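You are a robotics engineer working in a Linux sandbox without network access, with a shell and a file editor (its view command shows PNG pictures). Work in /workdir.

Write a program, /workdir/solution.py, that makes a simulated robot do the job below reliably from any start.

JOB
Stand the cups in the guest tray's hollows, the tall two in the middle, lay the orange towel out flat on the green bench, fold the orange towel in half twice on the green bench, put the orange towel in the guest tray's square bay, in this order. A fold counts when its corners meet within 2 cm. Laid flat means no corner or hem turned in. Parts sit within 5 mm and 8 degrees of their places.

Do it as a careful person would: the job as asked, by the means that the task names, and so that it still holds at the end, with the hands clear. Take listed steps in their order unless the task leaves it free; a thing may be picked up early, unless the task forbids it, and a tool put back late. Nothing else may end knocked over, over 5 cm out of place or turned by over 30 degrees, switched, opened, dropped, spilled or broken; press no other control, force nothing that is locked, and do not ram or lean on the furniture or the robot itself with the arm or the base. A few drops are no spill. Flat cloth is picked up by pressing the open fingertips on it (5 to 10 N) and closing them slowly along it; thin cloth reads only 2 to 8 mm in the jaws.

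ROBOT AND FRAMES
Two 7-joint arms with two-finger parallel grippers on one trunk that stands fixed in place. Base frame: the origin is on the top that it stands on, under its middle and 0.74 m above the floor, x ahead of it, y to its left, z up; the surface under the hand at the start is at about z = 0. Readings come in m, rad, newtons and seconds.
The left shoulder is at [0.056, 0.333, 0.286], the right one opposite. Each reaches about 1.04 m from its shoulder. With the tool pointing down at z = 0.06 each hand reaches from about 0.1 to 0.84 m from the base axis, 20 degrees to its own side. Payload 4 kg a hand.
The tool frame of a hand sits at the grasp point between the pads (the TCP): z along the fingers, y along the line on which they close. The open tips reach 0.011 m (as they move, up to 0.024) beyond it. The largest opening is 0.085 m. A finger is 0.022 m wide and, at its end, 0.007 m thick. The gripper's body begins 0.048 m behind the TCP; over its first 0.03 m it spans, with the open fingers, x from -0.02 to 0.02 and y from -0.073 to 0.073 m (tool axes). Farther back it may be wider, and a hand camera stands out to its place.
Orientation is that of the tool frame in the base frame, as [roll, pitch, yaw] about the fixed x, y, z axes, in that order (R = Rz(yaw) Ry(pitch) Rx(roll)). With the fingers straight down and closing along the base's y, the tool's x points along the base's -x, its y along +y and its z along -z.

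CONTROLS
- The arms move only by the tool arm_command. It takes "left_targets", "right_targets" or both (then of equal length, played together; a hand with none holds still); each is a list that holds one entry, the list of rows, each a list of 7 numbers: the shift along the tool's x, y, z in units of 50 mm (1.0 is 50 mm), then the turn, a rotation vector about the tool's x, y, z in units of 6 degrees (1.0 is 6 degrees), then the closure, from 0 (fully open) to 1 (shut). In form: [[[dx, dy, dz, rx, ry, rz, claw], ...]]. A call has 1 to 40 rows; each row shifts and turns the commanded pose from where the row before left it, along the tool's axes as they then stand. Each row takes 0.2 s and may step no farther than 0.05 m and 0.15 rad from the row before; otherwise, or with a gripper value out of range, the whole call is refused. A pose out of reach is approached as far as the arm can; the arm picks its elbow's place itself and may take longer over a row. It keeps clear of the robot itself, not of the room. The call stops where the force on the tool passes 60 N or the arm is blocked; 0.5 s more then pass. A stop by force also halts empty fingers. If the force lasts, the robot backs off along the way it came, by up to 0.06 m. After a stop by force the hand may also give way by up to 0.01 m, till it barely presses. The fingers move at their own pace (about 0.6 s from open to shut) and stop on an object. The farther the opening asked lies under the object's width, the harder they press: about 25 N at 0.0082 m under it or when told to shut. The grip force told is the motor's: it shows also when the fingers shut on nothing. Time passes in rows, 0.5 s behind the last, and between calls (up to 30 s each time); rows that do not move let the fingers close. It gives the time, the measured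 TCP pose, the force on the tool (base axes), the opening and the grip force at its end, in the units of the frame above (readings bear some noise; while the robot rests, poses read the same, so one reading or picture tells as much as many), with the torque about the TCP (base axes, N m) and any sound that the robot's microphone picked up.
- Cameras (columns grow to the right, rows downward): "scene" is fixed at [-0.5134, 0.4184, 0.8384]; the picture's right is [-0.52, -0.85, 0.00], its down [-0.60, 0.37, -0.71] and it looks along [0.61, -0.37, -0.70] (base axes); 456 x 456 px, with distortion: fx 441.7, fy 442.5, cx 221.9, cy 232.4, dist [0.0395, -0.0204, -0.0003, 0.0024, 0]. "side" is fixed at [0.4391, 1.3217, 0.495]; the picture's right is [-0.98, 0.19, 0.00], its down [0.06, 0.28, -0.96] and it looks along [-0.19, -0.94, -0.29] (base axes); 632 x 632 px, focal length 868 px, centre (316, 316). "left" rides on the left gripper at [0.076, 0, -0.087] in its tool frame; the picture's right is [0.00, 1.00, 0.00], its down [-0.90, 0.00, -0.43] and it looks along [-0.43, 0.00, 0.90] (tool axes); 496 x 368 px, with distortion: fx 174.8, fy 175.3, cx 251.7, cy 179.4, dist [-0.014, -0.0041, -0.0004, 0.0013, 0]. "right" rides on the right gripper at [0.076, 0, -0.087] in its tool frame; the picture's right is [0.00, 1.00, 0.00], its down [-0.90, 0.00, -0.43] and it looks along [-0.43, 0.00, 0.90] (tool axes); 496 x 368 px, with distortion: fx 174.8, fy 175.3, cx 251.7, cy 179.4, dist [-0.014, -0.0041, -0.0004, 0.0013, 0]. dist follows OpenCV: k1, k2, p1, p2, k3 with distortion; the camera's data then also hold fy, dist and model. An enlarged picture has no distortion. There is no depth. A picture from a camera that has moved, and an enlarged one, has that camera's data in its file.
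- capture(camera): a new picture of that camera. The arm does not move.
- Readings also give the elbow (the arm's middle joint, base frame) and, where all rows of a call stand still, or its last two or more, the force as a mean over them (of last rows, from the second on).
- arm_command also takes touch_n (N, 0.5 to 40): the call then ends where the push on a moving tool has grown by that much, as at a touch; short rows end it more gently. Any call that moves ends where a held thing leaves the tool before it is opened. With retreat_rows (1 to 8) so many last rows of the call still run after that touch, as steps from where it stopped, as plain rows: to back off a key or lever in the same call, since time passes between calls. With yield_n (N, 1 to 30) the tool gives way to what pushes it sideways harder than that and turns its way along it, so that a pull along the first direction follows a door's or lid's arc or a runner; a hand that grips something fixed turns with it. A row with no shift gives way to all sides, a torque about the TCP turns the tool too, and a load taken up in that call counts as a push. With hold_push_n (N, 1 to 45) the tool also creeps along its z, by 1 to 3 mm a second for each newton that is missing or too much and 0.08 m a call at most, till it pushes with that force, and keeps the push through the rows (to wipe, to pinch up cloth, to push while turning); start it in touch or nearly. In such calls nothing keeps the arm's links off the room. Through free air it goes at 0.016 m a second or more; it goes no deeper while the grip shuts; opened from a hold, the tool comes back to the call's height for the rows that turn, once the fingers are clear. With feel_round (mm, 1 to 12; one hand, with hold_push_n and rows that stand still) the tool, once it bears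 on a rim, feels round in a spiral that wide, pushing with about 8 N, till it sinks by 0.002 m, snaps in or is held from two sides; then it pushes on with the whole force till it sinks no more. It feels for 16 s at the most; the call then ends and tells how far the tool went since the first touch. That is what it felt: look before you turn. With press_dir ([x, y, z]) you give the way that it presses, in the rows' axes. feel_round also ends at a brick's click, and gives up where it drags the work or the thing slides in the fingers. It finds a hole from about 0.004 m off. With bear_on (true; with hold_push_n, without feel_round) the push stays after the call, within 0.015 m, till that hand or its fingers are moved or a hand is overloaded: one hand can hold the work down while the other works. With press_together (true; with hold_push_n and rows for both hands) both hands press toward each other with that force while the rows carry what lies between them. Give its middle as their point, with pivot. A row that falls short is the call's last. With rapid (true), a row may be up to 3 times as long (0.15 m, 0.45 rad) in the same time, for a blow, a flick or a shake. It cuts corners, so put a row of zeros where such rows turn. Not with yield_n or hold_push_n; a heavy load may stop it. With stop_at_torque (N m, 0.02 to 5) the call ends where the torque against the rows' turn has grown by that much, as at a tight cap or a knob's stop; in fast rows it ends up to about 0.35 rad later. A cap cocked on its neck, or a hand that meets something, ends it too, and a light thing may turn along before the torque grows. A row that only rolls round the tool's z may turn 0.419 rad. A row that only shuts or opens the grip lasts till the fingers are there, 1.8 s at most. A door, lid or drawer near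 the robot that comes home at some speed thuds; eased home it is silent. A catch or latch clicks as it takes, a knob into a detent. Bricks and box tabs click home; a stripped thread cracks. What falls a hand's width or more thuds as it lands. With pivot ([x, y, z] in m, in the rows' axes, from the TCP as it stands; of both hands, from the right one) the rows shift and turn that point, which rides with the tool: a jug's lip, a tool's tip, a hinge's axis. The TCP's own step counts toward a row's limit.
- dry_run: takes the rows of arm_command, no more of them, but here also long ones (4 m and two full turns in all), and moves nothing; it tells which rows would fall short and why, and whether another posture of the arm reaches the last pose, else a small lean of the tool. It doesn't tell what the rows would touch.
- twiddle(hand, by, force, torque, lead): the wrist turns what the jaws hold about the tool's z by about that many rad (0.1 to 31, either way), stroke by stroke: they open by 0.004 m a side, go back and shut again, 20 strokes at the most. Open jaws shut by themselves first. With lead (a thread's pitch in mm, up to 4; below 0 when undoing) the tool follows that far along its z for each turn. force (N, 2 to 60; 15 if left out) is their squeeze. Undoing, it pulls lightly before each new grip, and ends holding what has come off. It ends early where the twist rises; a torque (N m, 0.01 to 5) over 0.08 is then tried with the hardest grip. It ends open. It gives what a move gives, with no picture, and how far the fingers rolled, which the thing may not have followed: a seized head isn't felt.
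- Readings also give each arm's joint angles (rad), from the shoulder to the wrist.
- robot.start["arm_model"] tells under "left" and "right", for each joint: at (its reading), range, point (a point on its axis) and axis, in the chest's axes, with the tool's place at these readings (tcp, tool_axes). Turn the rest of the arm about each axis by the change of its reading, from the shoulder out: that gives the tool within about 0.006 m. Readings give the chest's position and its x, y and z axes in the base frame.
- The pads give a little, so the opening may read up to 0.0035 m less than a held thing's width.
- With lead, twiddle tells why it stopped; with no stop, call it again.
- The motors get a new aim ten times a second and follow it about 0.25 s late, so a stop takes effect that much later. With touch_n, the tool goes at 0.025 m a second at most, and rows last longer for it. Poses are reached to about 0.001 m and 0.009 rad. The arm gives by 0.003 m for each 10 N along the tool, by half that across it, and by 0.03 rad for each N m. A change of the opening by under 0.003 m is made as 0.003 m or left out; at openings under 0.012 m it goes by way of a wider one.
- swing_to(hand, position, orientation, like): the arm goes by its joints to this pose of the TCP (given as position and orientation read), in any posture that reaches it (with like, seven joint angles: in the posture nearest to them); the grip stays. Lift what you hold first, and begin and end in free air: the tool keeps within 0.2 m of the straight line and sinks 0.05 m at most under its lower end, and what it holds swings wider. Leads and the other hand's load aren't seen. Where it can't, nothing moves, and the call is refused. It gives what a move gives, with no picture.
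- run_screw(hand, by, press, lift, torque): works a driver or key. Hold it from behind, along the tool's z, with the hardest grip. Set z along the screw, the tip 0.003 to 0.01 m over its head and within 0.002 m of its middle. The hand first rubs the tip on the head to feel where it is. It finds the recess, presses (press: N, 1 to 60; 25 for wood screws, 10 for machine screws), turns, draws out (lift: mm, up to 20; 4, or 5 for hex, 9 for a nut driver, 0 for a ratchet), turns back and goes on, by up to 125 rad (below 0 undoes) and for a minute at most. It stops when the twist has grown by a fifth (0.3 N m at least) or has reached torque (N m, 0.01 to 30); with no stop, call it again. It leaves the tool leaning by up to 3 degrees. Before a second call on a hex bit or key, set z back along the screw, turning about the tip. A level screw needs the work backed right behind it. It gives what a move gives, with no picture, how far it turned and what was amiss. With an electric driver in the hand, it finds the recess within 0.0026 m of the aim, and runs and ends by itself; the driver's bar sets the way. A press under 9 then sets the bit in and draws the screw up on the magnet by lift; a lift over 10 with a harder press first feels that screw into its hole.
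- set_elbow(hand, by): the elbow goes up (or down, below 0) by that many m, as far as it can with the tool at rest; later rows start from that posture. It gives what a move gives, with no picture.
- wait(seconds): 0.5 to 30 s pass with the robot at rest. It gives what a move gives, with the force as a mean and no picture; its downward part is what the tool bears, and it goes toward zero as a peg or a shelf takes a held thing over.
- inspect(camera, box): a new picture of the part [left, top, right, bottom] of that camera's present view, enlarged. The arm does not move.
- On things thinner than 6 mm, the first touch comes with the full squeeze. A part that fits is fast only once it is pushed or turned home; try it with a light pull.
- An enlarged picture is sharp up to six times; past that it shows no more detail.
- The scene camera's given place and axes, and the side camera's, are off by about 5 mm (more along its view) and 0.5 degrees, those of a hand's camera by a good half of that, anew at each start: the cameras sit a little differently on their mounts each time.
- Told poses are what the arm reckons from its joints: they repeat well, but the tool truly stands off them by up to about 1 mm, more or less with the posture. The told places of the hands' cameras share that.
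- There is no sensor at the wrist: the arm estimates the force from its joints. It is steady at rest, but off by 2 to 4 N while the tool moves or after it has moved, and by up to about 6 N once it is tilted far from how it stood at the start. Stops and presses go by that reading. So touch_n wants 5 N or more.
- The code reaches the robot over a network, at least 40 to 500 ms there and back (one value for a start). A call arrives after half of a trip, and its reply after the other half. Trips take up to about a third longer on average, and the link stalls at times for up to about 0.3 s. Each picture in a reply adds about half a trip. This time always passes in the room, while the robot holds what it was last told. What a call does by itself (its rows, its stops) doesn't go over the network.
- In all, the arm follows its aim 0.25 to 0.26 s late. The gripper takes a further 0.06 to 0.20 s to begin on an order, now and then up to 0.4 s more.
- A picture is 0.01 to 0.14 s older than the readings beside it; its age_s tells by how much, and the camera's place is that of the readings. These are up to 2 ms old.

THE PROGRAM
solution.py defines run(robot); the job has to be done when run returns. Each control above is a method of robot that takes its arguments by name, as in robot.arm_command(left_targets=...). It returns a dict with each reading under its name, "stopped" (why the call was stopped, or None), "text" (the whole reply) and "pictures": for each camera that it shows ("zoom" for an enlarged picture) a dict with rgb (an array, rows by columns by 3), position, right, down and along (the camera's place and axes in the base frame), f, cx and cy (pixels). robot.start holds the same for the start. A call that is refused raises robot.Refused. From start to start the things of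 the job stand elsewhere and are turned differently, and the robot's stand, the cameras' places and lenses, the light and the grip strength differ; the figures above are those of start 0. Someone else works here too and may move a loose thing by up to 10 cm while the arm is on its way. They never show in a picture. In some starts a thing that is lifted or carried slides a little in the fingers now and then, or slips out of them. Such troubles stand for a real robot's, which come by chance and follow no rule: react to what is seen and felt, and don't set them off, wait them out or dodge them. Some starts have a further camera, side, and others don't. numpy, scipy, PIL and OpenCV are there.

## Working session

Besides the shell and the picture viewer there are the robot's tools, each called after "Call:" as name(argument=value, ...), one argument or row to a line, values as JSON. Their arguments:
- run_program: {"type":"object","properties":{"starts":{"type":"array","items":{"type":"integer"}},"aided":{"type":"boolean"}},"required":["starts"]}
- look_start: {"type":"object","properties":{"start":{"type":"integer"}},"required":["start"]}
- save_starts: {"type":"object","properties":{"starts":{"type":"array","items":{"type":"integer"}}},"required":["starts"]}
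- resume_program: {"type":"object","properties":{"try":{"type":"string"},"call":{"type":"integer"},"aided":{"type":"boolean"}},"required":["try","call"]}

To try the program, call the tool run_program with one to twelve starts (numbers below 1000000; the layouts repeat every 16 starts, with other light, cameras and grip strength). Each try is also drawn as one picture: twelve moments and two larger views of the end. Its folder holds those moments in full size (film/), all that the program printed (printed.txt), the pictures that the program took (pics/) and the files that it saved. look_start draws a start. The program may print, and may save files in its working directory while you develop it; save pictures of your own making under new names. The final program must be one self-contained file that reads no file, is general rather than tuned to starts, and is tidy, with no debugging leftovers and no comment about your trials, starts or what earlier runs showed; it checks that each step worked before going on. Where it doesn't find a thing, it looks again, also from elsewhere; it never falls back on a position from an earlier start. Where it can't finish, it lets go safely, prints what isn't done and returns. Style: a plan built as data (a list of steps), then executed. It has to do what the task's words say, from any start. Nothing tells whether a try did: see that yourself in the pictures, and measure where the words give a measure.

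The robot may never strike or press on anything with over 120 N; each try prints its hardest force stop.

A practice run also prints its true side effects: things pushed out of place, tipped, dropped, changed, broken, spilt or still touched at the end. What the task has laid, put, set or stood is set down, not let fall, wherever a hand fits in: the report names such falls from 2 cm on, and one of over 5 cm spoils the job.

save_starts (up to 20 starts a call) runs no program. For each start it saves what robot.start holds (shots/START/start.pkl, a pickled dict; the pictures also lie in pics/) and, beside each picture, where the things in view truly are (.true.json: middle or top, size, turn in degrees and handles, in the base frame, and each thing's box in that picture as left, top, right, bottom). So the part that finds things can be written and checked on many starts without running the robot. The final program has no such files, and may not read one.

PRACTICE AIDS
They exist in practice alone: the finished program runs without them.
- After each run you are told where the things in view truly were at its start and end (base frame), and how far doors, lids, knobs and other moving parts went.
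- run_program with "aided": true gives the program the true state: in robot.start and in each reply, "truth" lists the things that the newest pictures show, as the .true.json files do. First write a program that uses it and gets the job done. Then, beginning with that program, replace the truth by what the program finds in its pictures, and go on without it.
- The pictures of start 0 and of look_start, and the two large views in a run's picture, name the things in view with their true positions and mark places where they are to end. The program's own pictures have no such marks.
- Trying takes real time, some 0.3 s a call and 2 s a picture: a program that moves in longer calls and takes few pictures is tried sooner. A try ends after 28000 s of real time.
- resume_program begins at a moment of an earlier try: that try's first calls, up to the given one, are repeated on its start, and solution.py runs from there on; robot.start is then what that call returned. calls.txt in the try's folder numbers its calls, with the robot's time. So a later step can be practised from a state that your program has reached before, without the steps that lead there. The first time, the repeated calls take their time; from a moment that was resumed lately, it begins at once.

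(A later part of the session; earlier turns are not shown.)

Call:
run_program(
  starts=[208,209,210,211,212,213,214,215,216,217,218,219],
  aided=true,
)

```text
start 208: the program ran to its end; ended at 179 s after 68 calls; force stops 0; side effects: none; picture: runs/069_start208/film.png
truly, at the start (base frame, m): low tasting cup middle [0.213, 0.237, 0.014], turned -147.0 degrees; tall aroma cup middle [0.025, 0.18, 0.025], turned -79.0 degrees; tall aroma cup middle [0.1, 0.132, 0.025], turned 3.0 degrees; low tasting cup middle [0.183, 0.085, 0.014], turned -44.0 degrees; orange towel middle [0.408, -0.195, 0.019], its own corners [[0.423, -0.109, 0.002], [0.378, -0.175, 0.001], [0.329, -0.248, 0.001], [0.531, -0.184, 0.01]], 24% lying open; green bench top [0.345, -0.195, 0.0], turned -90.0 degrees; guest tray's square bay top [0.452, 0.23, 0.006], turned -90.0 degrees; guest tray middle [0.42, 0.23, 0.009], turned -90.0 degrees; red tape gun middle [0.253, 0.552, 0.029], turned 5.0 degrees
truly, at the end (base frame, m): low tasting cup middle [0.213, 0.237, 0.014], turned -147.0 degrees; tall aroma cup middle [0.025, 0.18, 0.025], turned -79.0 degrees; tall aroma cup middle [0.1, 0.132, 0.025], turned 3.0 degrees; low tasting cup middle [0.183, 0.085, 0.014], turned -44.0 degrees; orange towel middle [0.429, -0.126, 0.006], its own corners [[0.526, -0.029, 0.001], [0.483, -0.216, 0.002], [0.481, -0.209, 0.016], [0.462, -0.215, 0.017]], 34% lying open; green bench top [0.345, -0.195, 0.0], turned -90.0 degrees; guest tray's square bay top [0.452, 0.23, 0.006], turned -90.0 degrees; folded teal t-shirt middle [0.33, -0.61, 0.031], turned -89.0 degrees; folded teal t-shirt middle [0.34, -0.606, 0.01], turned -91.0 degrees; teal t-shirt middle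 [0.629, -0.624, 0.032], its own corners (two of the hem, then the upper outer ends) [[0.611, -0.685, 0.007], [0.606, -0.625, 0.006], [0.609, -0.542, 0.006], [0.662, -0.693, 0.006]], the middle of its top edge [0.649, -0.57, 0.011], 22% lying open; bamboo basket middle [0.62, -0.63, 0.03], turned -90.0 degrees
truly, parts that move: brown carton right top flap turns from 90 (shut) to 0 (open) degrees: -0 at the start, -0 to -0 on the way, -0 at the end; brown carton back top flap turns from 90 (shut) to 0 (open) degrees: 0 at the start, 0 to 0 on the way, 0 at the end; brown carton right wall turns from 90 (shut) to 0 (open) degrees: 2 at the start, 2 to 2 on the way, 2 at the end; brown carton back wall turns from 90 (shut) to 0 (open) degrees: 178 at the start, 178 to 178 on the way, 178 at the end; brown carton right bottom flap turns from 90 (shut) to 0 (open) degrees: -0 at the start, -0 to -0 on the way, -0 at the end
not done: fold the towel in half again; bring the second fold's corners together; put the towel in the tray's bay; bring its corners together in the bay

start 209: the program ran to its end; ended at 279 s after 96 calls; force stops 0; side effects: none; picture: runs/069_start209/film.png
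truly, at the start (base frame, m): low tasting cup middle [0.133, 0.248, 0.014], turned -149.0 degrees; tall aroma cup middle [0.181, -0.034, 0.025], turned 55.0 degrees; tall aroma cup middle [0.242, 0.065, 0.025], turned -85.0 degrees; low tasting cup middle [0.092, 0.129, 0.014], turned 173.0 degrees; orange towel middle [0.336, -0.192, 0.019], its own corners [[0.345, -0.106, 0.002], [0.309, -0.172, 0.001], [0.254, -0.239, 0.002], [0.456, -0.179, 0.016]], 23% lying open; green bench top [0.345, -0.195, 0.0], turned -90.0 degrees; guest tray's square bay top [0.452, 0.23, 0.006], turned -90.0 degrees; guest tray middle [0.42, 0.23, 0.009], turned -90.0 degrees
truly, at the end (base frame, m): low tasting cup middle [0.133, 0.248, 0.014], turned -149.0 degrees; tall aroma cup middle [0.181, -0.034, 0.025], turned 55.0 degrees; tall aroma cup middle [0.242, 0.073, 0.025], turned -69.0 degrees; low tasting cup middle [0.092, 0.129, 0.014], turned 173.0 degrees; orange towel middle [0.454, 0.222, 0.01], its own corners [[0.527, 0.175, 0.015], [0.521, 0.162, 0.007], [0.524, 0.163, 0.009], [0.523, 0.16, 0.01]], 26% lying open; green bench top [0.345, -0.195, 0.0], turned -90.0 degrees; guest tray's square bay top [0.452, 0.23, 0.006], turned -90.0 degrees; guest tray middle [0.42, 0.23, 0.009], turned -90.0 degrees; folded teal t-shirt middle [0.33, -0.61, 0.031], turned -89.0 degrees; folded teal t-shirt middle [0.34, -0.606, 0.01], turned -91.0 degrees; teal t-shirt middle [0.629, -0.624, 0.032], its own corners (two of the hem, then the upper outer ends) [[0.611, -0.685, 0.007], [0.606, -0.625, 0.006], [0.609, -0.542, 0.006], [0.662, -0.693, 0.006]], the middle of its top edge [0.649, -0.57, 0.011], 22% lying open; bamboo basket middle [0.62, -0.63, 0.03], turned -90.0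 degrees
truly, parts that move: brown carton right top flap turns from 90 (shut) to 0 (open) degrees: -0 at the start, -0 to -0 on the way, -0 at the end; brown carton back top flap turns from 90 (shut) to 0 (open) degrees: 0 at the start, 0 to 0 on the way, 0 at the end; brown carton right wall turns from 90 (shut) to 0 (open) degrees: 2 at the start, 2 to 2 on the way, 2 at the end; brown carton back wall turns from 90 (shut) to 0 (open) degrees: 178 at the start, 178 to 178 on the way, 178 at the end; brown carton right bottom flap turns from 90 (shut) to 0 (open) degrees: -0 at the start, -0 to -0 on the way, -0 at the end
done

start 210: the program ran to its end; ended at 231 s after 80 calls; force stops 0; side effects: none; picture: runs/069_start210/film.png
truly, at the start (base frame, m): low tasting cup middle [0.198, 0.125, 0.014], turned -149.0 degrees; tall aroma cup middle [0.091, 0.174, 0.025], turned 32.0 degrees; tall aroma cup middle [0.287, 0.072, 0.025], turned 93.0 degrees; low tasting cup middle [0.203, 0.282, 0.014], turned 76.0 degrees; orange towel middle [0.385, -0.156, 0.018], its own corners [[0.338, -0.055, 0.001], [0.353, -0.145, 0.001], [0.358, -0.294, 0.002], [0.469, -0.095, 0.021]], 23% lying open; green bench top [0.345, -0.195, 0.0], turned -90.0 degrees; guest tray's square bay top [0.452, 0.23, 0.006], turned -90.0 degrees; guest tray middle [0.42, 0.23, 0.009], turned -90.0 degrees; red tape gun middle [0.253, 0.552, 0.029], turned 5.0 degrees
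truly, at the end (base frame, m): low tasting cup middle [0.198, 0.125, 0.014], turned -149.0 degrees; tall aroma cup middle [0.091, 0.174, 0.025], turned 32.0 degrees; tall aroma cup middle [0.265, 0.099, 0.017], turned 76.0 degrees; low tasting cup middle [0.203, 0.282, 0.014], turned 76.0 degrees; orange towel middle [0.462, -0.087, 0.003], its own corners [[0.585, 0.046, 0.001], [0.345, -0.009, 0.001], [0.357, -0.091, 0.003], [0.599, -0.202, 0.01]], 76% lying open; green bench top [0.345, -0.195, 0.0], turned -90.0 degrees; guest tray's square bay top [0.452, 0.23, 0.006], turned -90.0 degrees; folded teal t-shirt middle [0.33, -0.61, 0.031], turned -89.0 degrees; folded teal t-shirt middle [0.34, -0.606, 0.01], turned -91.0 degrees; teal t-shirt middle [0.629, -0.624, 0.032], its own corners (two of the hem, then the upper outer ends) [[0.611, -0.685, 0.007], [0.606, -0.625, 0.006], [0.609, -0.542, 0.006], [0.662, -0.693, 0.006]], the middle of its top edge [0.649, -0.57, 0.011], 22% lying open; bamboo basket middle [0.62, -0.63, 0.03], turned -90.0 degrees
not done: lay the towel flat; fold the towel in half; fold the towel in half again; bring the second fold's corners together; put the towel in the tray's bay; bring its corners together in the bay

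start 211: the program ran to its end; ended at 252 s after 97 calls; force stops 0; side effects: none; picture: runs/069_start211/film.png
truly, at the start (base frame, m): low tasting cup middle [0.157, 0.306, 0.014], turned 104.0 degrees; tall aroma cup middle [0.23, 0.165, 0.025], turned 24.0 degrees; tall aroma cup middle [0.235, 0.059, 0.025], turned -28.0 degrees; low tasting cup middle [0.072, 0.091, 0.014], turned -93.0 degrees; orange towel middle [0.428, -0.257, 0.017], its own corners [[0.43, -0.169, 0.003], [0.401, -0.239, 0.001], [0.343, -0.33, 0.004], [0.536, -0.221, 0.013]], 25% lying open; green bench top [0.345, -0.195, 0.0], turned -90.0 degrees; guest tray's square bay top [0.452, 0.23, 0.006], turned -90.0 degrees; guest tray middle [0.42, 0.23, 0.009], turned -90.0 degrees; red tape gun middle [0.254, 0.552, 0.029], turned 5.0 degrees
truly, at the end (base frame, m): low tasting cup middle [0.157, 0.306, 0.014], turned 104.0 degrees; tall aroma cup middle [0.23, 0.165, 0.025], turned 24.0 degrees; tall aroma cup middle [0.235, 0.06, 0.025], turned -25.0 degrees; low tasting cup middle [0.072, 0.091, 0.014], turned -93.0 degrees; orange towel middle [0.456, 0.212, 0.011], its own corners [[0.534, 0.185, 0.018], [0.519, 0.137, 0.007], [0.521, 0.136, 0.009], [0.527, 0.161, 0.012]], 30% lying open; green bench top [0.345, -0.195, 0.0], turned -90.0 degrees; guest tray's square bay top [0.452, 0.23, 0.006], turned -90.0 degrees; guest tray middle [0.42, 0.23, 0.009], turned -90.0 degrees; folded teal t-shirt middle [0.33, -0.61, 0.031], turned -89.0 degrees; folded teal t-shirt middle [0.34, -0.606, 0.01], turned -91.0 degrees; teal t-shirt middle [0.629, -0.624, 0.032], its own corners (two of the hem, then the upper outer ends) [[0.611, -0.685, 0.007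], [0.605, -0.625, 0.006], [0.609, -0.542, 0.006], [0.662, -0.693, 0.006]], the middle of its top edge [0.649, -0.57, 0.011], 22% lying open; bamboo basket middle [0.62, -0.63, 0.03], turned -90.0 degrees
truly, parts that move: brown carton right top flap turns from 90 (shut) to 0 (open) degrees: -0 at the start, -0 to -0 on the way, -0 at the end; brown carton back top flap turns from 90 (shut) to 0 (open) degrees: 0 at the start, 0 to 0 on the way, 0 at the end; brown carton right wall turns from 90 (shut) to 0 (open) degrees: 2 at the start, 2 to 2 on the way, 2 at the end; brown carton back wall turns from 90 (shut) to 0 (open) degrees: 178 at the start, 178 to 178 on the way, 178 at the end; brown carton right bottom flap turns from 90 (shut) to 0 (open) degrees: -0 at the start, -0 to -0 on the way, -0 at the end; brown carton back bottom flap turns from 90 (shut) to 0 (open) degrees: 0 at the start, 0 to 0 on the way, 0 at the end
done

start 212: the program ran to its end; ended at 234 s after 95 calls; force stops 0; side effects: none; picture: runs/069_start212/film.png
truly, at the start (base frame, m): low tasting cup middle [0.155, 0.342, 0.014], turned 88.0 degrees; tall aroma cup middle [0.181, 0.006, 0.025], turned 109.0 degrees; tall aroma cup middle [0.198, 0.269, 0.025], turned -162.0 degrees; low tasting cup middle [0.084, 0.056, 0.014], turned 172.0 degrees; orange towel middle [0.407, -0.25, 0.018], its own corners [[0.402, -0.143, 0.001], [0.374, -0.229, 0.001], [0.336, -0.345, 0.019], [0.503, -0.209, 0.019]], 24% lying open; green bench top [0.345, -0.195, 0.0], turned -90.0 degrees; guest tray's square bay top [0.452, 0.23, 0.006], turned -90.0 degrees; guest tray middle [0.42, 0.23, 0.009], turned -90.0 degrees; red tape gun middle [0.254,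 0.552, 0.029], turned 5.0 degrees
truly, at the end (base frame, m): low tasting cup middle [0.155, 0.342, 0.014], turned 88.0 degrees; tall aroma cup middle [0.181, 0.006, 0.025], turned 109.0 degrees; tall aroma cup middle [0.198, 0.269, 0.025], turned -162.0 degrees; low tasting cup middle [0.084, 0.056, 0.014], turned 172.0 degrees; orange towel middle [0.453, 0.231, 0.012], its own corners [[0.512, 0.175, 0.014], [0.513, 0.162, 0.007], [0.52, 0.166, 0.01], [0.512, 0.157, 0.014]], 25% lying open; green bench top [0.345, -0.195, 0.0], turned -90.0 degrees; guest tray's square bay top [0.452, 0.23, 0.006], turned -90.0 degrees; guest tray middle [0.42, 0.23, 0.009], turned -90.0 degrees; folded teal t-shirt middle [0.33, -0.61, 0.031], turned -89.0 degrees; folded teal t-shirt middle [0.34, -0.606, 0.01], turned -91.0 degrees; teal t-shirt middle [0.629, -0.624, 0.032], its own corners (two of the hem, then the upper outer ends) [[0.611, -0.685, 0.007], [0.605, -0.625, 0.006], [0.609, -0.542, 0.006], [0.662, -0.693, 0.006]], the middle of its top edge [0.649, -0.57, 0.011], 22% lying open; bamboo basket middle [0.62, -0.63, 0.03], turned -90.0 degrees
truly, parts that move: brown carton back top flap turns from 90 (shut) to 0 (open) degrees: 0 at the start, 0 to 0 on the way, 0 at the end; brown carton back wall turns from 90 (shut) to 0 (open) degrees: 178 at the start, 178 to 178 on the way, 178 at the end
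done

start 213: the program ran to its end; ended at 275 s after 105 calls; force stops 0; side effects: none; picture: runs/069_start213/film.png
truly, at the start (base frame, m): low tasting cup middle [0.167, 0.231, 0.014], turned -67.0 degrees; tall aroma cup middle [0.241, 0.295, 0.025], turned -156.0 degrees; tall aroma cup middle [0.087, 0.063, 0.025], turned 104.0 degrees; low tasting cup middle [0.18, 0.015, 0.014], turned -177.0 degrees; orange towel middle [0.436, -0.2, 0.017], its own corners [[0.408, -0.12, 0.002], [0.405, -0.193, 0.001], [0.377, -0.263, 0.002], [0.547, -0.146, 0.017]], 24% lying open; green bench top [0.345, -0.195, 0.0], turned -90.0 degrees; guest tray's square bay top [0.452, 0.23, 0.006], turned -90.0 degrees; guest tray middle [0.42, 0.23, 0.009], turned -90.0 degrees; red tape gun middle [0.254, 0.552, 0.029], turned 5.0 degrees
truly, at the end (base frame, m): low tasting cup middle [0.167, 0.231, 0.014], turned -67.0 degrees; tall aroma cup middle [0.241, 0.295, 0.025], turned -156.0 degrees; tall aroma cup middle [0.087, 0.063, 0.025], turned 104.0 degrees; low tasting cup middle [0.18, 0.015, 0.014], turned -177.0 degrees; orange towel middle [0.457, 0.236, 0.011], its own corners [[0.534, 0.189, 0.014], [0.52, 0.175, 0.007], [0.524, 0.173, 0.008], [0.531, 0.186, 0.008]], 26% lying open; green bench top [0.345, -0.195, 0.0], turned -90.0 degrees; guest tray's square bay top [0.452, 0.23, 0.006], turned -90.0 degrees; guest tray middle [0.42, 0.23, 0.009], turned -90.0 degrees; folded teal t-shirt middle [0.33, -0.61, 0.031], turned -89.0 degrees; folded teal t-shirt middle [0.34, -0.606, 0.01], turned -91.0 degrees; teal t-shirt middle [0.629, -0.624, 0.032], its own corners (two of the hem, then the upper outer ends) [[0.611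, -0.685, 0.007], [0.605, -0.625, 0.006], [0.609, -0.542, 0.006], [0.662, -0.693, 0.006]], the middle of its top edge [0.649, -0.57, 0.011], 22% lying open; bamboo basket middle [0.62, -0.63, 0.03], turned -90.0 degrees
truly, parts that move: brown carton right top flap turns from 90 (shut) to 0 (open) degrees: -0 at the start, -0 to -0 on the way, -0 at the end; brown carton back top flap turns from 90 (shut) to 0 (open) degrees: 0 at the start, 0 to 0 on the way, 0 at the end; brown carton right wall turns from 90 (shut) to 0 (open) degrees: 2 at the start, 2 to 2 on the way, 2 at the end; brown carton back wall turns from 90 (shut) to 0 (open) degrees: 178 at the start, 178 to 178 on the way, 178 at the end; brown carton right bottom flap turns from 90 (shut) to 0 (open) degrees: -0 at the start, -0 to -0 on the way, -0 at the end; brown carton back bottom flap turns from 90 (shut) to 0 (open) degrees: 0 at the start, 0 to 0 on the way, 0 at the end
done

start 214: the program ran to its end; ended at 242 s after 96 calls; force stops 0; side effects: none; picture: runs/069_start214/film.png
truly, at the start (base frame, m): low tasting cup middle [0.107, -0.014, 0.014], turned 161.0 degrees; tall aroma cup middle [0.186, 0.227, 0.025], turned 178.0 degrees; tall aroma cup middle [0.198, 0.129, 0.025], turned 159.0 degrees; low tasting cup middle [0.073, 0.232, 0.014], turned -43.0 degrees; orange towel middle [0.369, -0.172, 0.018], its own corners [[0.337, -0.09, 0.007], [0.342, -0.167, 0.001], [0.315, -0.268, 0.002], [0.453, -0.103, 0.011]], 24% lying open; green bench top [0.295, -0.195, 0.0], turned -90.0 degrees; guest tray's square bay top [0.402, 0.23, 0.006], turned -90.0 degrees; guest tray middle [0.37, 0.23, 0.009], turned -90.0 degrees
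truly, at the end (base frame, m): low tasting cup middle [0.107, -0.014, 0.014], turned 161.0 degrees; tall aroma cup middle [0.186, 0.227, 0.025], turned 178.0 degrees; tall aroma cup middle [0.198, 0.129, 0.025], turned 159.0 degrees; low tasting cup middle [0.073, 0.232, 0.014], turned -43.0 degrees; orange towel middle [0.404, 0.222, 0.011], its own corners [[0.48, 0.187, 0.014], [0.471, 0.163, 0.007], [0.477, 0.163, 0.008], [0.477, 0.164, 0.013]], 26% lying open; green bench top [0.295, -0.195, 0.0], turned -90.0 degrees; guest tray's square bay top [0.402, 0.23, 0.006], turned -90.0 degrees; guest tray middle [0.37, 0.23, 0.009], turned -90.0 degrees; folded teal t-shirt middle [0.28, -0.61, 0.031], turned -89.0 degrees; folded teal t-shirt middle [0.29, -0.606, 0.01], turned -91.0 degrees; teal t-shirt middle [0.579, -0.624, 0.032], its own corners (two of the hem, then the upper outer ends) [[0.561, -0.685, 0.007], [0.555, -0.625, 0.006], [0.559, -0.542, 0.006], [0.612, -0.693, 0.006]], the middle of its top edge [0.599, -0.57, 0.011], 22% lying open; bamboo basket middle [0.57, -0.63, 0.03], turned -90.0 degrees
truly, parts that move: brown carton right top flap turns from 90 (shut) to 0 (open) degrees: -0 at the start, -0 to -0 on the way, -0 at the end; brown carton back top flap turns from 90 (shut) to 0 (open) degrees: 0 at the start, 0 to 0 on the way, 0 at the end; brown carton right wall turns from 90 (shut) to 0 (open) degrees: 2 at the start, 2 to 2 on the way, 2 at the end; brown carton back wall turns from 90 (shut) to 0 (open) degrees: 178 at the start, 178 to 178 on the way, 178 at the end
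done

start 215: the program ran to its end; ended at 250 s after 78 calls; force stops 0; side effects: none; picture: runs/069_start215/film.png
truly, at the start (base frame, m): low tasting cup middle [0.118, 0.148, 0.014], turned 64.0 degrees; tall aroma cup middle [0.139, 0.065, 0.025], turned -74.0 degrees; tall aroma cup middle [0.193, 0.358, 0.025], turned 88.0 degrees; low tasting cup middle [0.233, 0.195, 0.014], turned 130.0 degrees; orange towel middle [0.408, -0.29, 0.015], its own corners [[0.433, -0.204, 0.003], [0.386, -0.269, 0.001], [0.307, -0.343, 0.002], [0.514, -0.266, 0.001]], 25% lying open; green bench top [0.345, -0.195, 0.0], turned -90.0 degrees; guest tray's square bay top [0.452, 0.23, 0.006], turned -90.0 degrees; guest tray middle [0.42, 0.23, 0.009], turned -90.0 degrees; red tape gun middle [0.254, 0.552, 0.029], turned 5.0 degrees
truly, at the end (base frame, m): low tasting cup middle [0.118, 0.148, 0.014], turned 64.0 degrees; tall aroma cup middle [0.139, 0.065, 0.025], turned -74.0 degrees; tall aroma cup middle [0.193, 0.358, 0.025], turned 88.0 degrees; low tasting cup middle [0.233, 0.195, 0.014], turned 130.0 degrees; orange towel middle [0.388, -0.03, 0.011], its own corners [[0.515, -0.057, 0.001], [0.265, 0.015, 0.001], [0.277, -0.015, 0.005], [0.427, 0.015, 0.001]], 32% lying open; green bench top [0.345, -0.195, 0.0], turned -90.0 degrees; guest tray's square bay top [0.452, 0.23, 0.006], turned -90.0 degrees; folded teal t-shirt middle [0.33, -0.61, 0.031], turned -89.0 degrees; folded teal t-shirt middle [0.34, -0.606, 0.01], turned -91.0 degrees; teal t-shirt middle [0.629, -0.624, 0.032], its own corners (two of the hem, then the upper outer ends) [[0.611, -0.685, 0.007], [0.605, -0.625, 0.006], [0.609, -0.542, 0.006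], [0.662, -0.693, 0.006]], the middle of its top edge [0.649, -0.57, 0.011], 22% lying open; bamboo basket middle [0.62, -0.63, 0.03], turned -90.0 degrees
truly, parts that move: brown carton right top flap turns from 90 (shut) to 0 (open) degrees: -0 at the start, -0 to -0 on the way, -0 at the end; brown carton back top flap turns from 90 (shut) to 0 (open) degrees: 0 at the start, 0 to 0 on the way, 0 at the end; brown carton right wall turns from 90 (shut) to 0 (open) degrees: 2 at the start, 2 to 2 on the way, 2 at the end; brown carton back wall turns from 90 (shut) to 0 (open) degrees: 178 at the start, 178 to 178 on the way, 178 at the end; brown carton right bottom flap turns from 90 (shut) to 0 (open) degrees: -0 at the start, -0 to -0 on the way, -0 at the end; brown carton back bottom flap turns from 90 (shut) to 0 (open) degrees: 0 at the start, 0 to 0 on the way, 0 at the end
not done: lay the towel flat; fold the towel in half; fold the towel in half again; bring the second fold's corners together; put the towel in the tray's bay; bring its corners together in the bay

start 216: the program ran to its end; ended at 231 s after 94 calls; force stops 0; side effects: none; picture: runs/069_start216/film.png
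truly, at the start (base frame, m): low tasting cup middle [0.143, 0.088, 0.014], turned -16.0 degrees; tall aroma cup middle [0.12, 0.219, 0.025], turned -80.0 degrees; tall aroma cup middle [0.179, -0.005, 0.025], turned 155.0 degrees; low tasting cup middle [0.16, 0.307, 0.014], turned 129.0 degrees; orange towel middle [0.356, -0.185, 0.018], its own corners [[0.305, -0.062, 0.001], [0.328, -0.159, 0.001], [0.296, -0.224, 0.001], [0.478, -0.172, 0.006]], 25% lying open; green bench top [0.345, -0.195, 0.0], turned -90.0 degrees; guest tray's square bay top [0.452, 0.23, 0.006], turned -90.0 degrees; guest tray middle [0.42, 0.23, 0.009], turned -90.0 degrees; red tape gun middle [0.253, 0.552, 0.029], turned 5.0 degrees
truly, at the end (base frame, m): low tasting cup middle [0.143, 0.088, 0.014], turned -16.0 degrees; tall aroma cup middle [0.12, 0.219, 0.025], turned -80.0 degrees; tall aroma cup middle [0.179, -0.005, 0.025], turned 155.0 degrees; low tasting cup middle [0.16, 0.307, 0.014], turned 129.0 degrees; orange towel middle [0.452, 0.23, 0.01], its own corners [[0.522, 0.178, 0.017], [0.517, 0.167, 0.007], [0.52, 0.167, 0.008], [0.513, 0.162, 0.016]], 26% lying open; green bench top [0.345, -0.195, 0.0], turned -90.0 degrees; guest tray's square bay top [0.452, 0.23, 0.006], turned -90.0 degrees; guest tray middle [0.42, 0.23, 0.009], turned -90.0 degrees; folded teal t-shirt middle [0.33, -0.61, 0.031], turned -89.0 degrees; folded teal t-shirt middle [0.34, -0.606, 0.01], turned -91.0 degrees; teal t-shirt middle [0.629, -0.624, 0.032], its own corners (two of the hem, then the upper outer ends) [[0.611, -0.685, 0.007], [0.606, -0.625, 0.006], [0.609, -0.542, 0.006], [0.662, -0.693, 0.006]], the middle of its top edge [0.649, -0.57, 0.011], 22% lying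 open; bamboo basket middle [0.62, -0.63, 0.03], turned -90.0 degrees
done

start 217: the program ran to its end; ended at 275 s after 96 calls; force stops 0; side effects: none; picture: runs/069_start217/film.png
truly, at the start (base frame, m): low tasting cup middle [0.191, 0.261, 0.014], turned -74.0 degrees; tall aroma cup middle [0.0, 0.462, 0.025], turned 96.0 degrees; tall aroma cup middle [0.106, 0.231, 0.025], turned -10.0 degrees; low tasting cup middle [0.168, 0.39, 0.014], turned 50.0 degrees; orange towel middle [0.414, -0.021, 0.017], its own corners [[0.418, 0.065, 0.002], [0.388, -0.004, 0.001], [0.332, -0.101, 0.004], [0.522, 0.005, 0.018]], 23% lying open; green bench top [0.295, -0.045, 0.0], turned -90.0 degrees; guest tray's square bay top [0.402, 0.38, 0.006], turned -90.0 degrees; guest tray middle [0.37, 0.38, 0.009], turned -90.0 degrees; red tape gun middle [0.204, 0.702, 0.029], turned 5.0 degrees; leaflet middle [0.554, 0.925, 0.133], turned -90.0 degrees
truly, at the end (base frame, m): low tasting cup middle [0.191, 0.261, 0.014], turned -74.0 degrees; tall aroma cup middle [0.0, 0.462, 0.025], turned 96.0 degrees; tall aroma cup middle [0.106, 0.231, 0.025], turned -10.0 degrees; low tasting cup middle [0.168, 0.39, 0.014], turned 50.0 degrees; orange towel middle [0.411, 0.377, 0.01], its own corners [[0.49, 0.342, 0.013], [0.483, 0.322, 0.007], [0.487, 0.321, 0.008], [0.491, 0.336, 0.008]], 27% lying open; green bench top [0.295, -0.045, 0.0], turned -90.0 degrees; guest tray's square bay top [0.402, 0.38, 0.006], turned -90.0 degrees; folded teal t-shirt middle [0.28, -0.46, 0.031], turned -89.0 degrees; folded teal t-shirt middle [0.29, -0.456, 0.01], turned -91.0 degrees; guest tray middle [0.37, 0.38, 0.009], turned -90.0 degrees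; teal t-shirt middle [0.579, -0.474, 0.032], its own corners (two of the hem, then the upper outer ends) [[0.561, -0.535, 0.007], [0.555, -0.475, 0.006], [0.559, -0.392, 0.006], [0.612, -0.543, 0.006]], the middle of its top edge [0.599, -0.42, 0.011], 22% lying open; bamboo basket middle [0.57, -0.48, 0.03], turned -90.0 degrees
done

start 218: the program ran to its end; ended at 234 s after 96 calls; force stops 0; side effects: none; picture: runs/069_start218/film.png
truly, at the start (base frame, m): low tasting cup middle [0.24, 0.305, 0.014], turned 94.0 degrees; tall aroma cup middle [0.233, 0.245, 0.025], turned -179.0 degrees; tall aroma cup middle [0.215, 0.121, 0.025], turned -152.0 degrees; low tasting cup middle [0.048, 0.151, 0.014], turned 37.0 degrees; orange towel middle [0.375, -0.149, 0.015], its own corners [[0.401, -0.065, 0.002], [0.353, -0.127, 0.001], [0.272, -0.215, 0.001], [0.48, -0.139, 0.002]], 24% lying open; green bench top [0.345, -0.195, 0.0], turned -90.0 degrees; guest tray's square bay top [0.452, 0.23, 0.006], turned -90.0 degrees; guest tray middle [0.42, 0.23, 0.009], turned -90.0 degrees; red tape gun middle [0.254, 0.552, 0.029], turned 5.0 degrees
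truly, at the end (base frame, m): low tasting cup middle [0.24, 0.305, 0.014], turned 94.0 degrees; tall aroma cup middle [0.233, 0.245, 0.025], turned -179.0 degrees; tall aroma cup middle [0.215, 0.121, 0.025], turned -152.0 degrees; low tasting cup middle [0.048, 0.151, 0.014], turned 37.0 degrees; orange towel middle [0.455, 0.236, 0.012], its own corners [[0.526, 0.183, 0.013], [0.519, 0.166, 0.007], [0.525, 0.184, 0.008], [0.528, 0.181, 0.012]], 26% lying open; green bench top [0.345, -0.195, 0.0], turned -90.0 degrees; guest tray's square bay top [0.452, 0.23, 0.006], turned -90.0 degrees; guest tray middle [0.42, 0.23, 0.009], turned -90.0 degrees; folded teal t-shirt middle [0.33, -0.61, 0.031], turned -89.0 degrees; folded teal t-shirt middle [0.34, -0.606, 0.01], turned -91.0 degrees; teal t-shirt middle [0.629, -0.624, 0.032], its own corners (two of the hem, then the upper outer ends) [[0.611, -0.685, 0.007], [0.605, -0.625, 0.006], [0.609, -0.542, 0.006], [0.662, -0.693, 0.006]], the middle of its top edge [0.649, -0.57, 0.011], 22% lying open; bamboo basket middle [0.62, -0.63, 0.03], turned -90.0 degrees
truly, parts that move: brown carton right top flap turns from 90 (shut) to 0 (open) degrees: -0 at the start, -0 to -0 on the way, -0 at the end; brown carton back top flap turns from 90 (shut) to 0 (open) degrees: 0 at the start, 0 to 0 on the way, 0 at the end; brown carton right wall turns from 90 (shut) to 0 (open) degrees: 2 at the start, 2 to 2 on the way, 2 at the end; brown carton back wall turns from 90 (shut) to 0 (open) degrees: 178 at the start, 178 to 178 on the way, 178 at the end; brown carton right bottom flap turns from 90 (shut) to 0 (open) degrees: -0 at the start, -0 to -0 on the way, -0 at the end; brown carton back bottom flap turns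 from 90 (shut) to 0 (open) degrees: 0 at the start, 0 to 0 on the way, 0 at the end
done

start 219: the program ran to its end; ended at 231 s after 95 calls; force stops 0; side effects: none; picture: runs/069_start219/film.png
truly, at the start (base frame, m): low tasting cup middle [0.223, 0.268, 0.014], turned 44.0 degrees; tall aroma cup middle [0.183, 0.14, 0.025], turned 34.0 degrees; tall aroma cup middle [0.124, 0.246, 0.025], turned -144.0 degrees; low tasting cup middle [0.176, 0.352, 0.014], turned 161.0 degrees; orange towel middle [0.395, -0.206, 0.016], its own corners [[0.389, -0.121, 0.002], [0.363, -0.194, 0.001], [0.321, -0.302, 0.004], [0.495, -0.159, 0.002]], 25% lying open; green bench top [0.345, -0.145, 0.0], turned -90.0 degrees; guest tray's square bay top [0.452, 0.28, 0.006], turned -90.0 degrees; red tape gun middle [0.253, 0.602, 0.029], turned 5.0 degrees; guest tray middle [0.42, 0.28, 0.009], turned -90.0 degrees; leaflet middle [0.603, 0.825, 0.133], turned -90.0 degrees
truly, at the end (base frame, m): low tasting cup middle [0.223, 0.268, 0.014], turned 44.0 degrees; tall aroma cup middle [0.183, 0.14, 0.025], turned 34.0 degrees; tall aroma cup middle [0.124, 0.246, 0.025], turned -144.0 degrees; low tasting cup middle [0.176, 0.352, 0.014], turned 161.0 degrees; orange towel middle [0.453, 0.275, 0.011], its own corners [[0.526, 0.23, 0.015], [0.513, 0.204, 0.007], [0.517, 0.204, 0.008], [0.522, 0.216, 0.012]], 26% lying open; green bench top [0.345, -0.145, 0.0], turned -90.0 degrees; guest tray's square bay top [0.452, 0.28, 0.006], turned -90.0 degrees; folded teal t-shirt middle [0.33, -0.56, 0.031], turned -89.0 degrees; guest tray middle [0.42, 0.28, 0.009], turned -90.0 degrees; folded teal t-shirt middle [0.34, -0.556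, 0.01], turned -91.0 degrees; teal t-shirt middle [0.629, -0.574, 0.032], its own corners (two of the hem, then the upper outer ends) [[0.611, -0.635, 0.007], [0.606, -0.575, 0.006], [0.609, -0.492, 0.006], [0.662, -0.643, 0.006]], the middle of its top edge [0.649, -0.52, 0.011], 22% lying open; bamboo basket middle [0.62, -0.58, 0.03], turned -90.0 degrees
truly, parts that move: brown carton back top flap turns from 90 (shut) to 0 (open) degrees: 0 at the start, 0 to 0 on the way, 0 at the end
done
```

```bash
cd /workdir; for d in runs/069*; do echo -n "${d##*/} "; awk '/DONE fold the towel in half$/{f=1} f' $d/log.txt | grep -E "^HELD" | tr '\n' ' '; echo; grep -E "^GAPS (1|pinched|end|free|stroked|2)" $d/log.txt | head -5 | sed 's/, /,/g; s/GAPS//; s/along//; s/across.*z / z/' | tr '\n' ';'; echo; done;  python3 dev/trk.py 069 | grep -E "start|^  (2|bay|fold1) |TROUB" | sed 's/, /,/g' | cut -c1-120; python3 - <<'E'
import cv2,glob,numpy as np,pickle
ims=[]
for d in sorted(glob.glob('/workdir/runs/069*')):
    for f in glob.glob(d+'/p*free.png'):
        im=cv2.imread(f); s=min(380/im.shape[1],300/im.shape[0]); im=cv2.resize(im,None,fx=s,fy=s,interpolation=cv2.INTER_AREA); c=np.zeros((300,380,3),np.uint8); c[:im.shape[0],:im.shape[1]]=im[:300,:380]; cv2.putText(c,d[-3:],(3,290),0,0.7,(255,0,0),2); ims.append(c)
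ims+=[ims[0]*0]*(-len(ims)%4); cv2.imwrite('/workdir/tmp/m2.png',np.vstack([np.hstack(ims[i:i+4]) for i in range(0,len(ims),4)]))
E
python3 dev/vc.py 4 330 '069_*/v*fold2.pkl'
```

```text
069_start208 HELD [0.0079] 
 1  [59,-218,-211,57]  z[1,2,16,3]; pinched  [40,-215,-209,42]  z[10,2,17,18]; end  [-8,-216,-209,-155]  z[1,2,15,29]; free  [-8,-216,-209,-207]  z[1,2,16,24]; 2  [-29,-216,-209,-215]  z[1,2,16,17];
069_start209 HELD [0.0029] HELD [0.0099] 
 1  [61,-216,-215,55]  z[1,1,2,10]; pinched  [43,-211,-210,35]  z[4,1,2,30]; end  [-162,-211,-210,-196]  z[30,2,3,31]; free  [-201,-212,-211,-208]  z[18,1,2,6]; 2  [-218,-217,-216,-218]  z[14,1,3,3];
069_start210 

069_start211 HELD [0.0028] HELD [0.0091] 
 1  [61,-217,-218,54]  z[1,1,2,5]; pinched  [43,-214,-215,34]  z[5,1,2,31]; end  [-165,-216,-216,-202]  z[30,3,4,23]; free  [-196,-216,-217,-206]  z[18,1,2,7]; 2  [-200,-216,-217,-206]  z[13,1,2,8];
069_start212 HELD [0.0028] HELD [0.0031] 
 1  [60,-216,-212,58]  z[1,1,9,7]; pinched  [38,-213,-209,28]  z[14,1,9,32]; end  [-161,-213,-209,-187]  z[26,1,8,43]; free  [-214,-213,-210,-224]  z[19,1,5,8]; 2  [-215,-213,-210,-224]  z[11,1,4,5];
069_start213 HELD [0.008] HELD [0.0072] 
 1  [62,-214,-218,56]  z[1,1,3,7]; pinched  [45,-213,-217,32]  z[10,1,2,35]; end  [-175,-214,-218,-207]  z[31,1,3,15]; free  [-200,-214,-218,-210]  z[19,1,1,4]; 2  [-219,-215,-219,-212]  z[12,1,1,3];
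069_start214 HELD [0.0032] HELD [0.0035] 
 1  [59,-216,-220,54]  z[1,1,4,6]; pinched  [37,-213,-218,24]  z[12,1,3,29]; end  [-168,-215,-219,-197]  z[23,1,7,40]; free  [-214,-215,-219,-221]  z[15,1,2,7]; 2  [-215,-215,-220,-221]  z[11,1,2,7];
069_start215 

069_start216 HELD [0.0028] HELD [0.0037] 
 1  [61,-216,-216,55]  z[1,1,3,3]; pinched  [39,-214,-215,26]  z[9,1,3,31]; end  [-161,-216,-216,-187]  z[22,2,5,42]; free  [-215,-216,-216,-223]  z[18,1,2,8]; 2  [-221,-218,-218,-225]  z[14,1,2,6];
069_start217 HELD [0.0029] HELD [0.0061] 
 1  [138,-136,-140,134]  z[1,1,4,1]; pinched  [121,-134,-137,110]  z[12,1,4,30]; end  [-94,-135,-139,-128]  z[33,1,5,16]; free  [-125,-135,-139,-131]  z[14,1,3,5]; 2  [-139,-139,-143,-136]  z[9,1,2,4];
069_start218 HELD [0.0035] HELD [0.0039] 
 1  [58,-216,-219,56]  z[1,1,8,3]; pinched  [39,-214,-217,27]  z[12,1,7,35]; end  [-166,-215,-217,-189]  z[28,3,8,43]; free  [-213,-215,-218,-221]  z[17,1,3,8]; 2  [-226,-218,-220,-225]  z[7,1,2,5];
069_start219 HELD [0.0029] HELD [0.004] 
 1  [111,-165,-167,106]  z[1,1,3,4]; pinched  [92,-162,-163,82]  z[5,2,4,30]; end  [-116,-162,-163,-151]  z[32,2,4,27]; free  [-152,-162,-164,-157]  z[13,1,2,5]; 2  [-153,-162,-164,-157]  z[10,1,2,5];
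069_start208
  fold1    [-2,7,14] [-2,-2,2]
  2        [483,-216,2] [-2,7,14] [-21,1,15] [43,187,-1] top 0.029 gap 197/197
069_start209
  fold1    [3,1,1] [1,-6,9]
  2        [486,-217,1] [4,1,2] [3,-1,2] [2,-1,13] top 0.019 gap 13/4
  bay      [521,162,7] [3,1,2] [2,-2,3] [6,13,8] top 0.024 gap 16/16
069_start210
069_start211
  fold1    [4,-1,1] [-1,-7,4]
  2        [485,-216,1] [2,-1,1] [8,10,7] [10,16,12] top 0.019 gap 22/19
  bay      [519,137,7] [2,-1,2] [8,24,5] [15,48,11] top 0.027 gap 51/51
069_start212
  fold1    [7,4,8] [5,-2,6]
  2        [483,-213,1] [8,3,3] [-3,-11,4] [-8,-2,10] top 0.031 gap 18/18
  bay      [513,162,7] [7,4,3] [-1,-5,7] [-1,13,7] top 0.037 gap 18/18
069_start213
  fold1    [4,-4,2] [1,-6,6]
  2        [481,-215,1] [4,-4,0] [10,3,2] [8,-4,11] top 0.024 gap 14/10
  bay      [520,175,7] [4,-2,1] [11,11,1] [14,14,7] top 0.03 gap 21/20
069_start214
  fold1    [5,-4,3] [4,-5,5]
  2        [463,-215,1] [5,-5,1] [3,-6,6] [0,0,10] top 0.022 gap 11/7
  bay      [471,163,7] [6,0,1] [6,1,6] [9,24,7] top 0.029 gap 27/26
069_start215
069_start216
  fold1    [4,0,2] [-7,-6,2]
  2        [484,-218,1] [4,0,1] [-4,-7,5] [-1,-3,13] top 0.02 gap 13/11
  bay      [517,167,7] [3,0,1] [-4,-5,9] [5,11,10] top 0.027 gap 18/18
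069_start217
  fold1    [5,-4,3] [-6,4,0]
  2        [460,-139,1] [4,-4,1] [4,0,8] [12,3,3] top 0.023 gap 13/12
  bay      [483,322,7] [4,-1,1] [7,20,6] [8,14,1] top 0.026 gap 22/21
069_start218
  fold1    [4,-3,7] [0,-2,2]
  2        [483,-218,1] [4,-2,1] [7,-7,4] [4,-8,6] top 0.02 gap 11/10
  bay      [519,166,7] [6,18,1] [9,15,5] [7,17,6] top 0.032 gap 19/19
069_start219
  fold1    [6,-2,2] [2,-5,3]
  2        [482,-162,1] [5,-2,1] [10,5,4] [10,9,9] top 0.019 gap 16/13
  bay      [513,204,7] [4,0,1] [9,12,5] [13,26,8] top 0.027 gap 30/29
```

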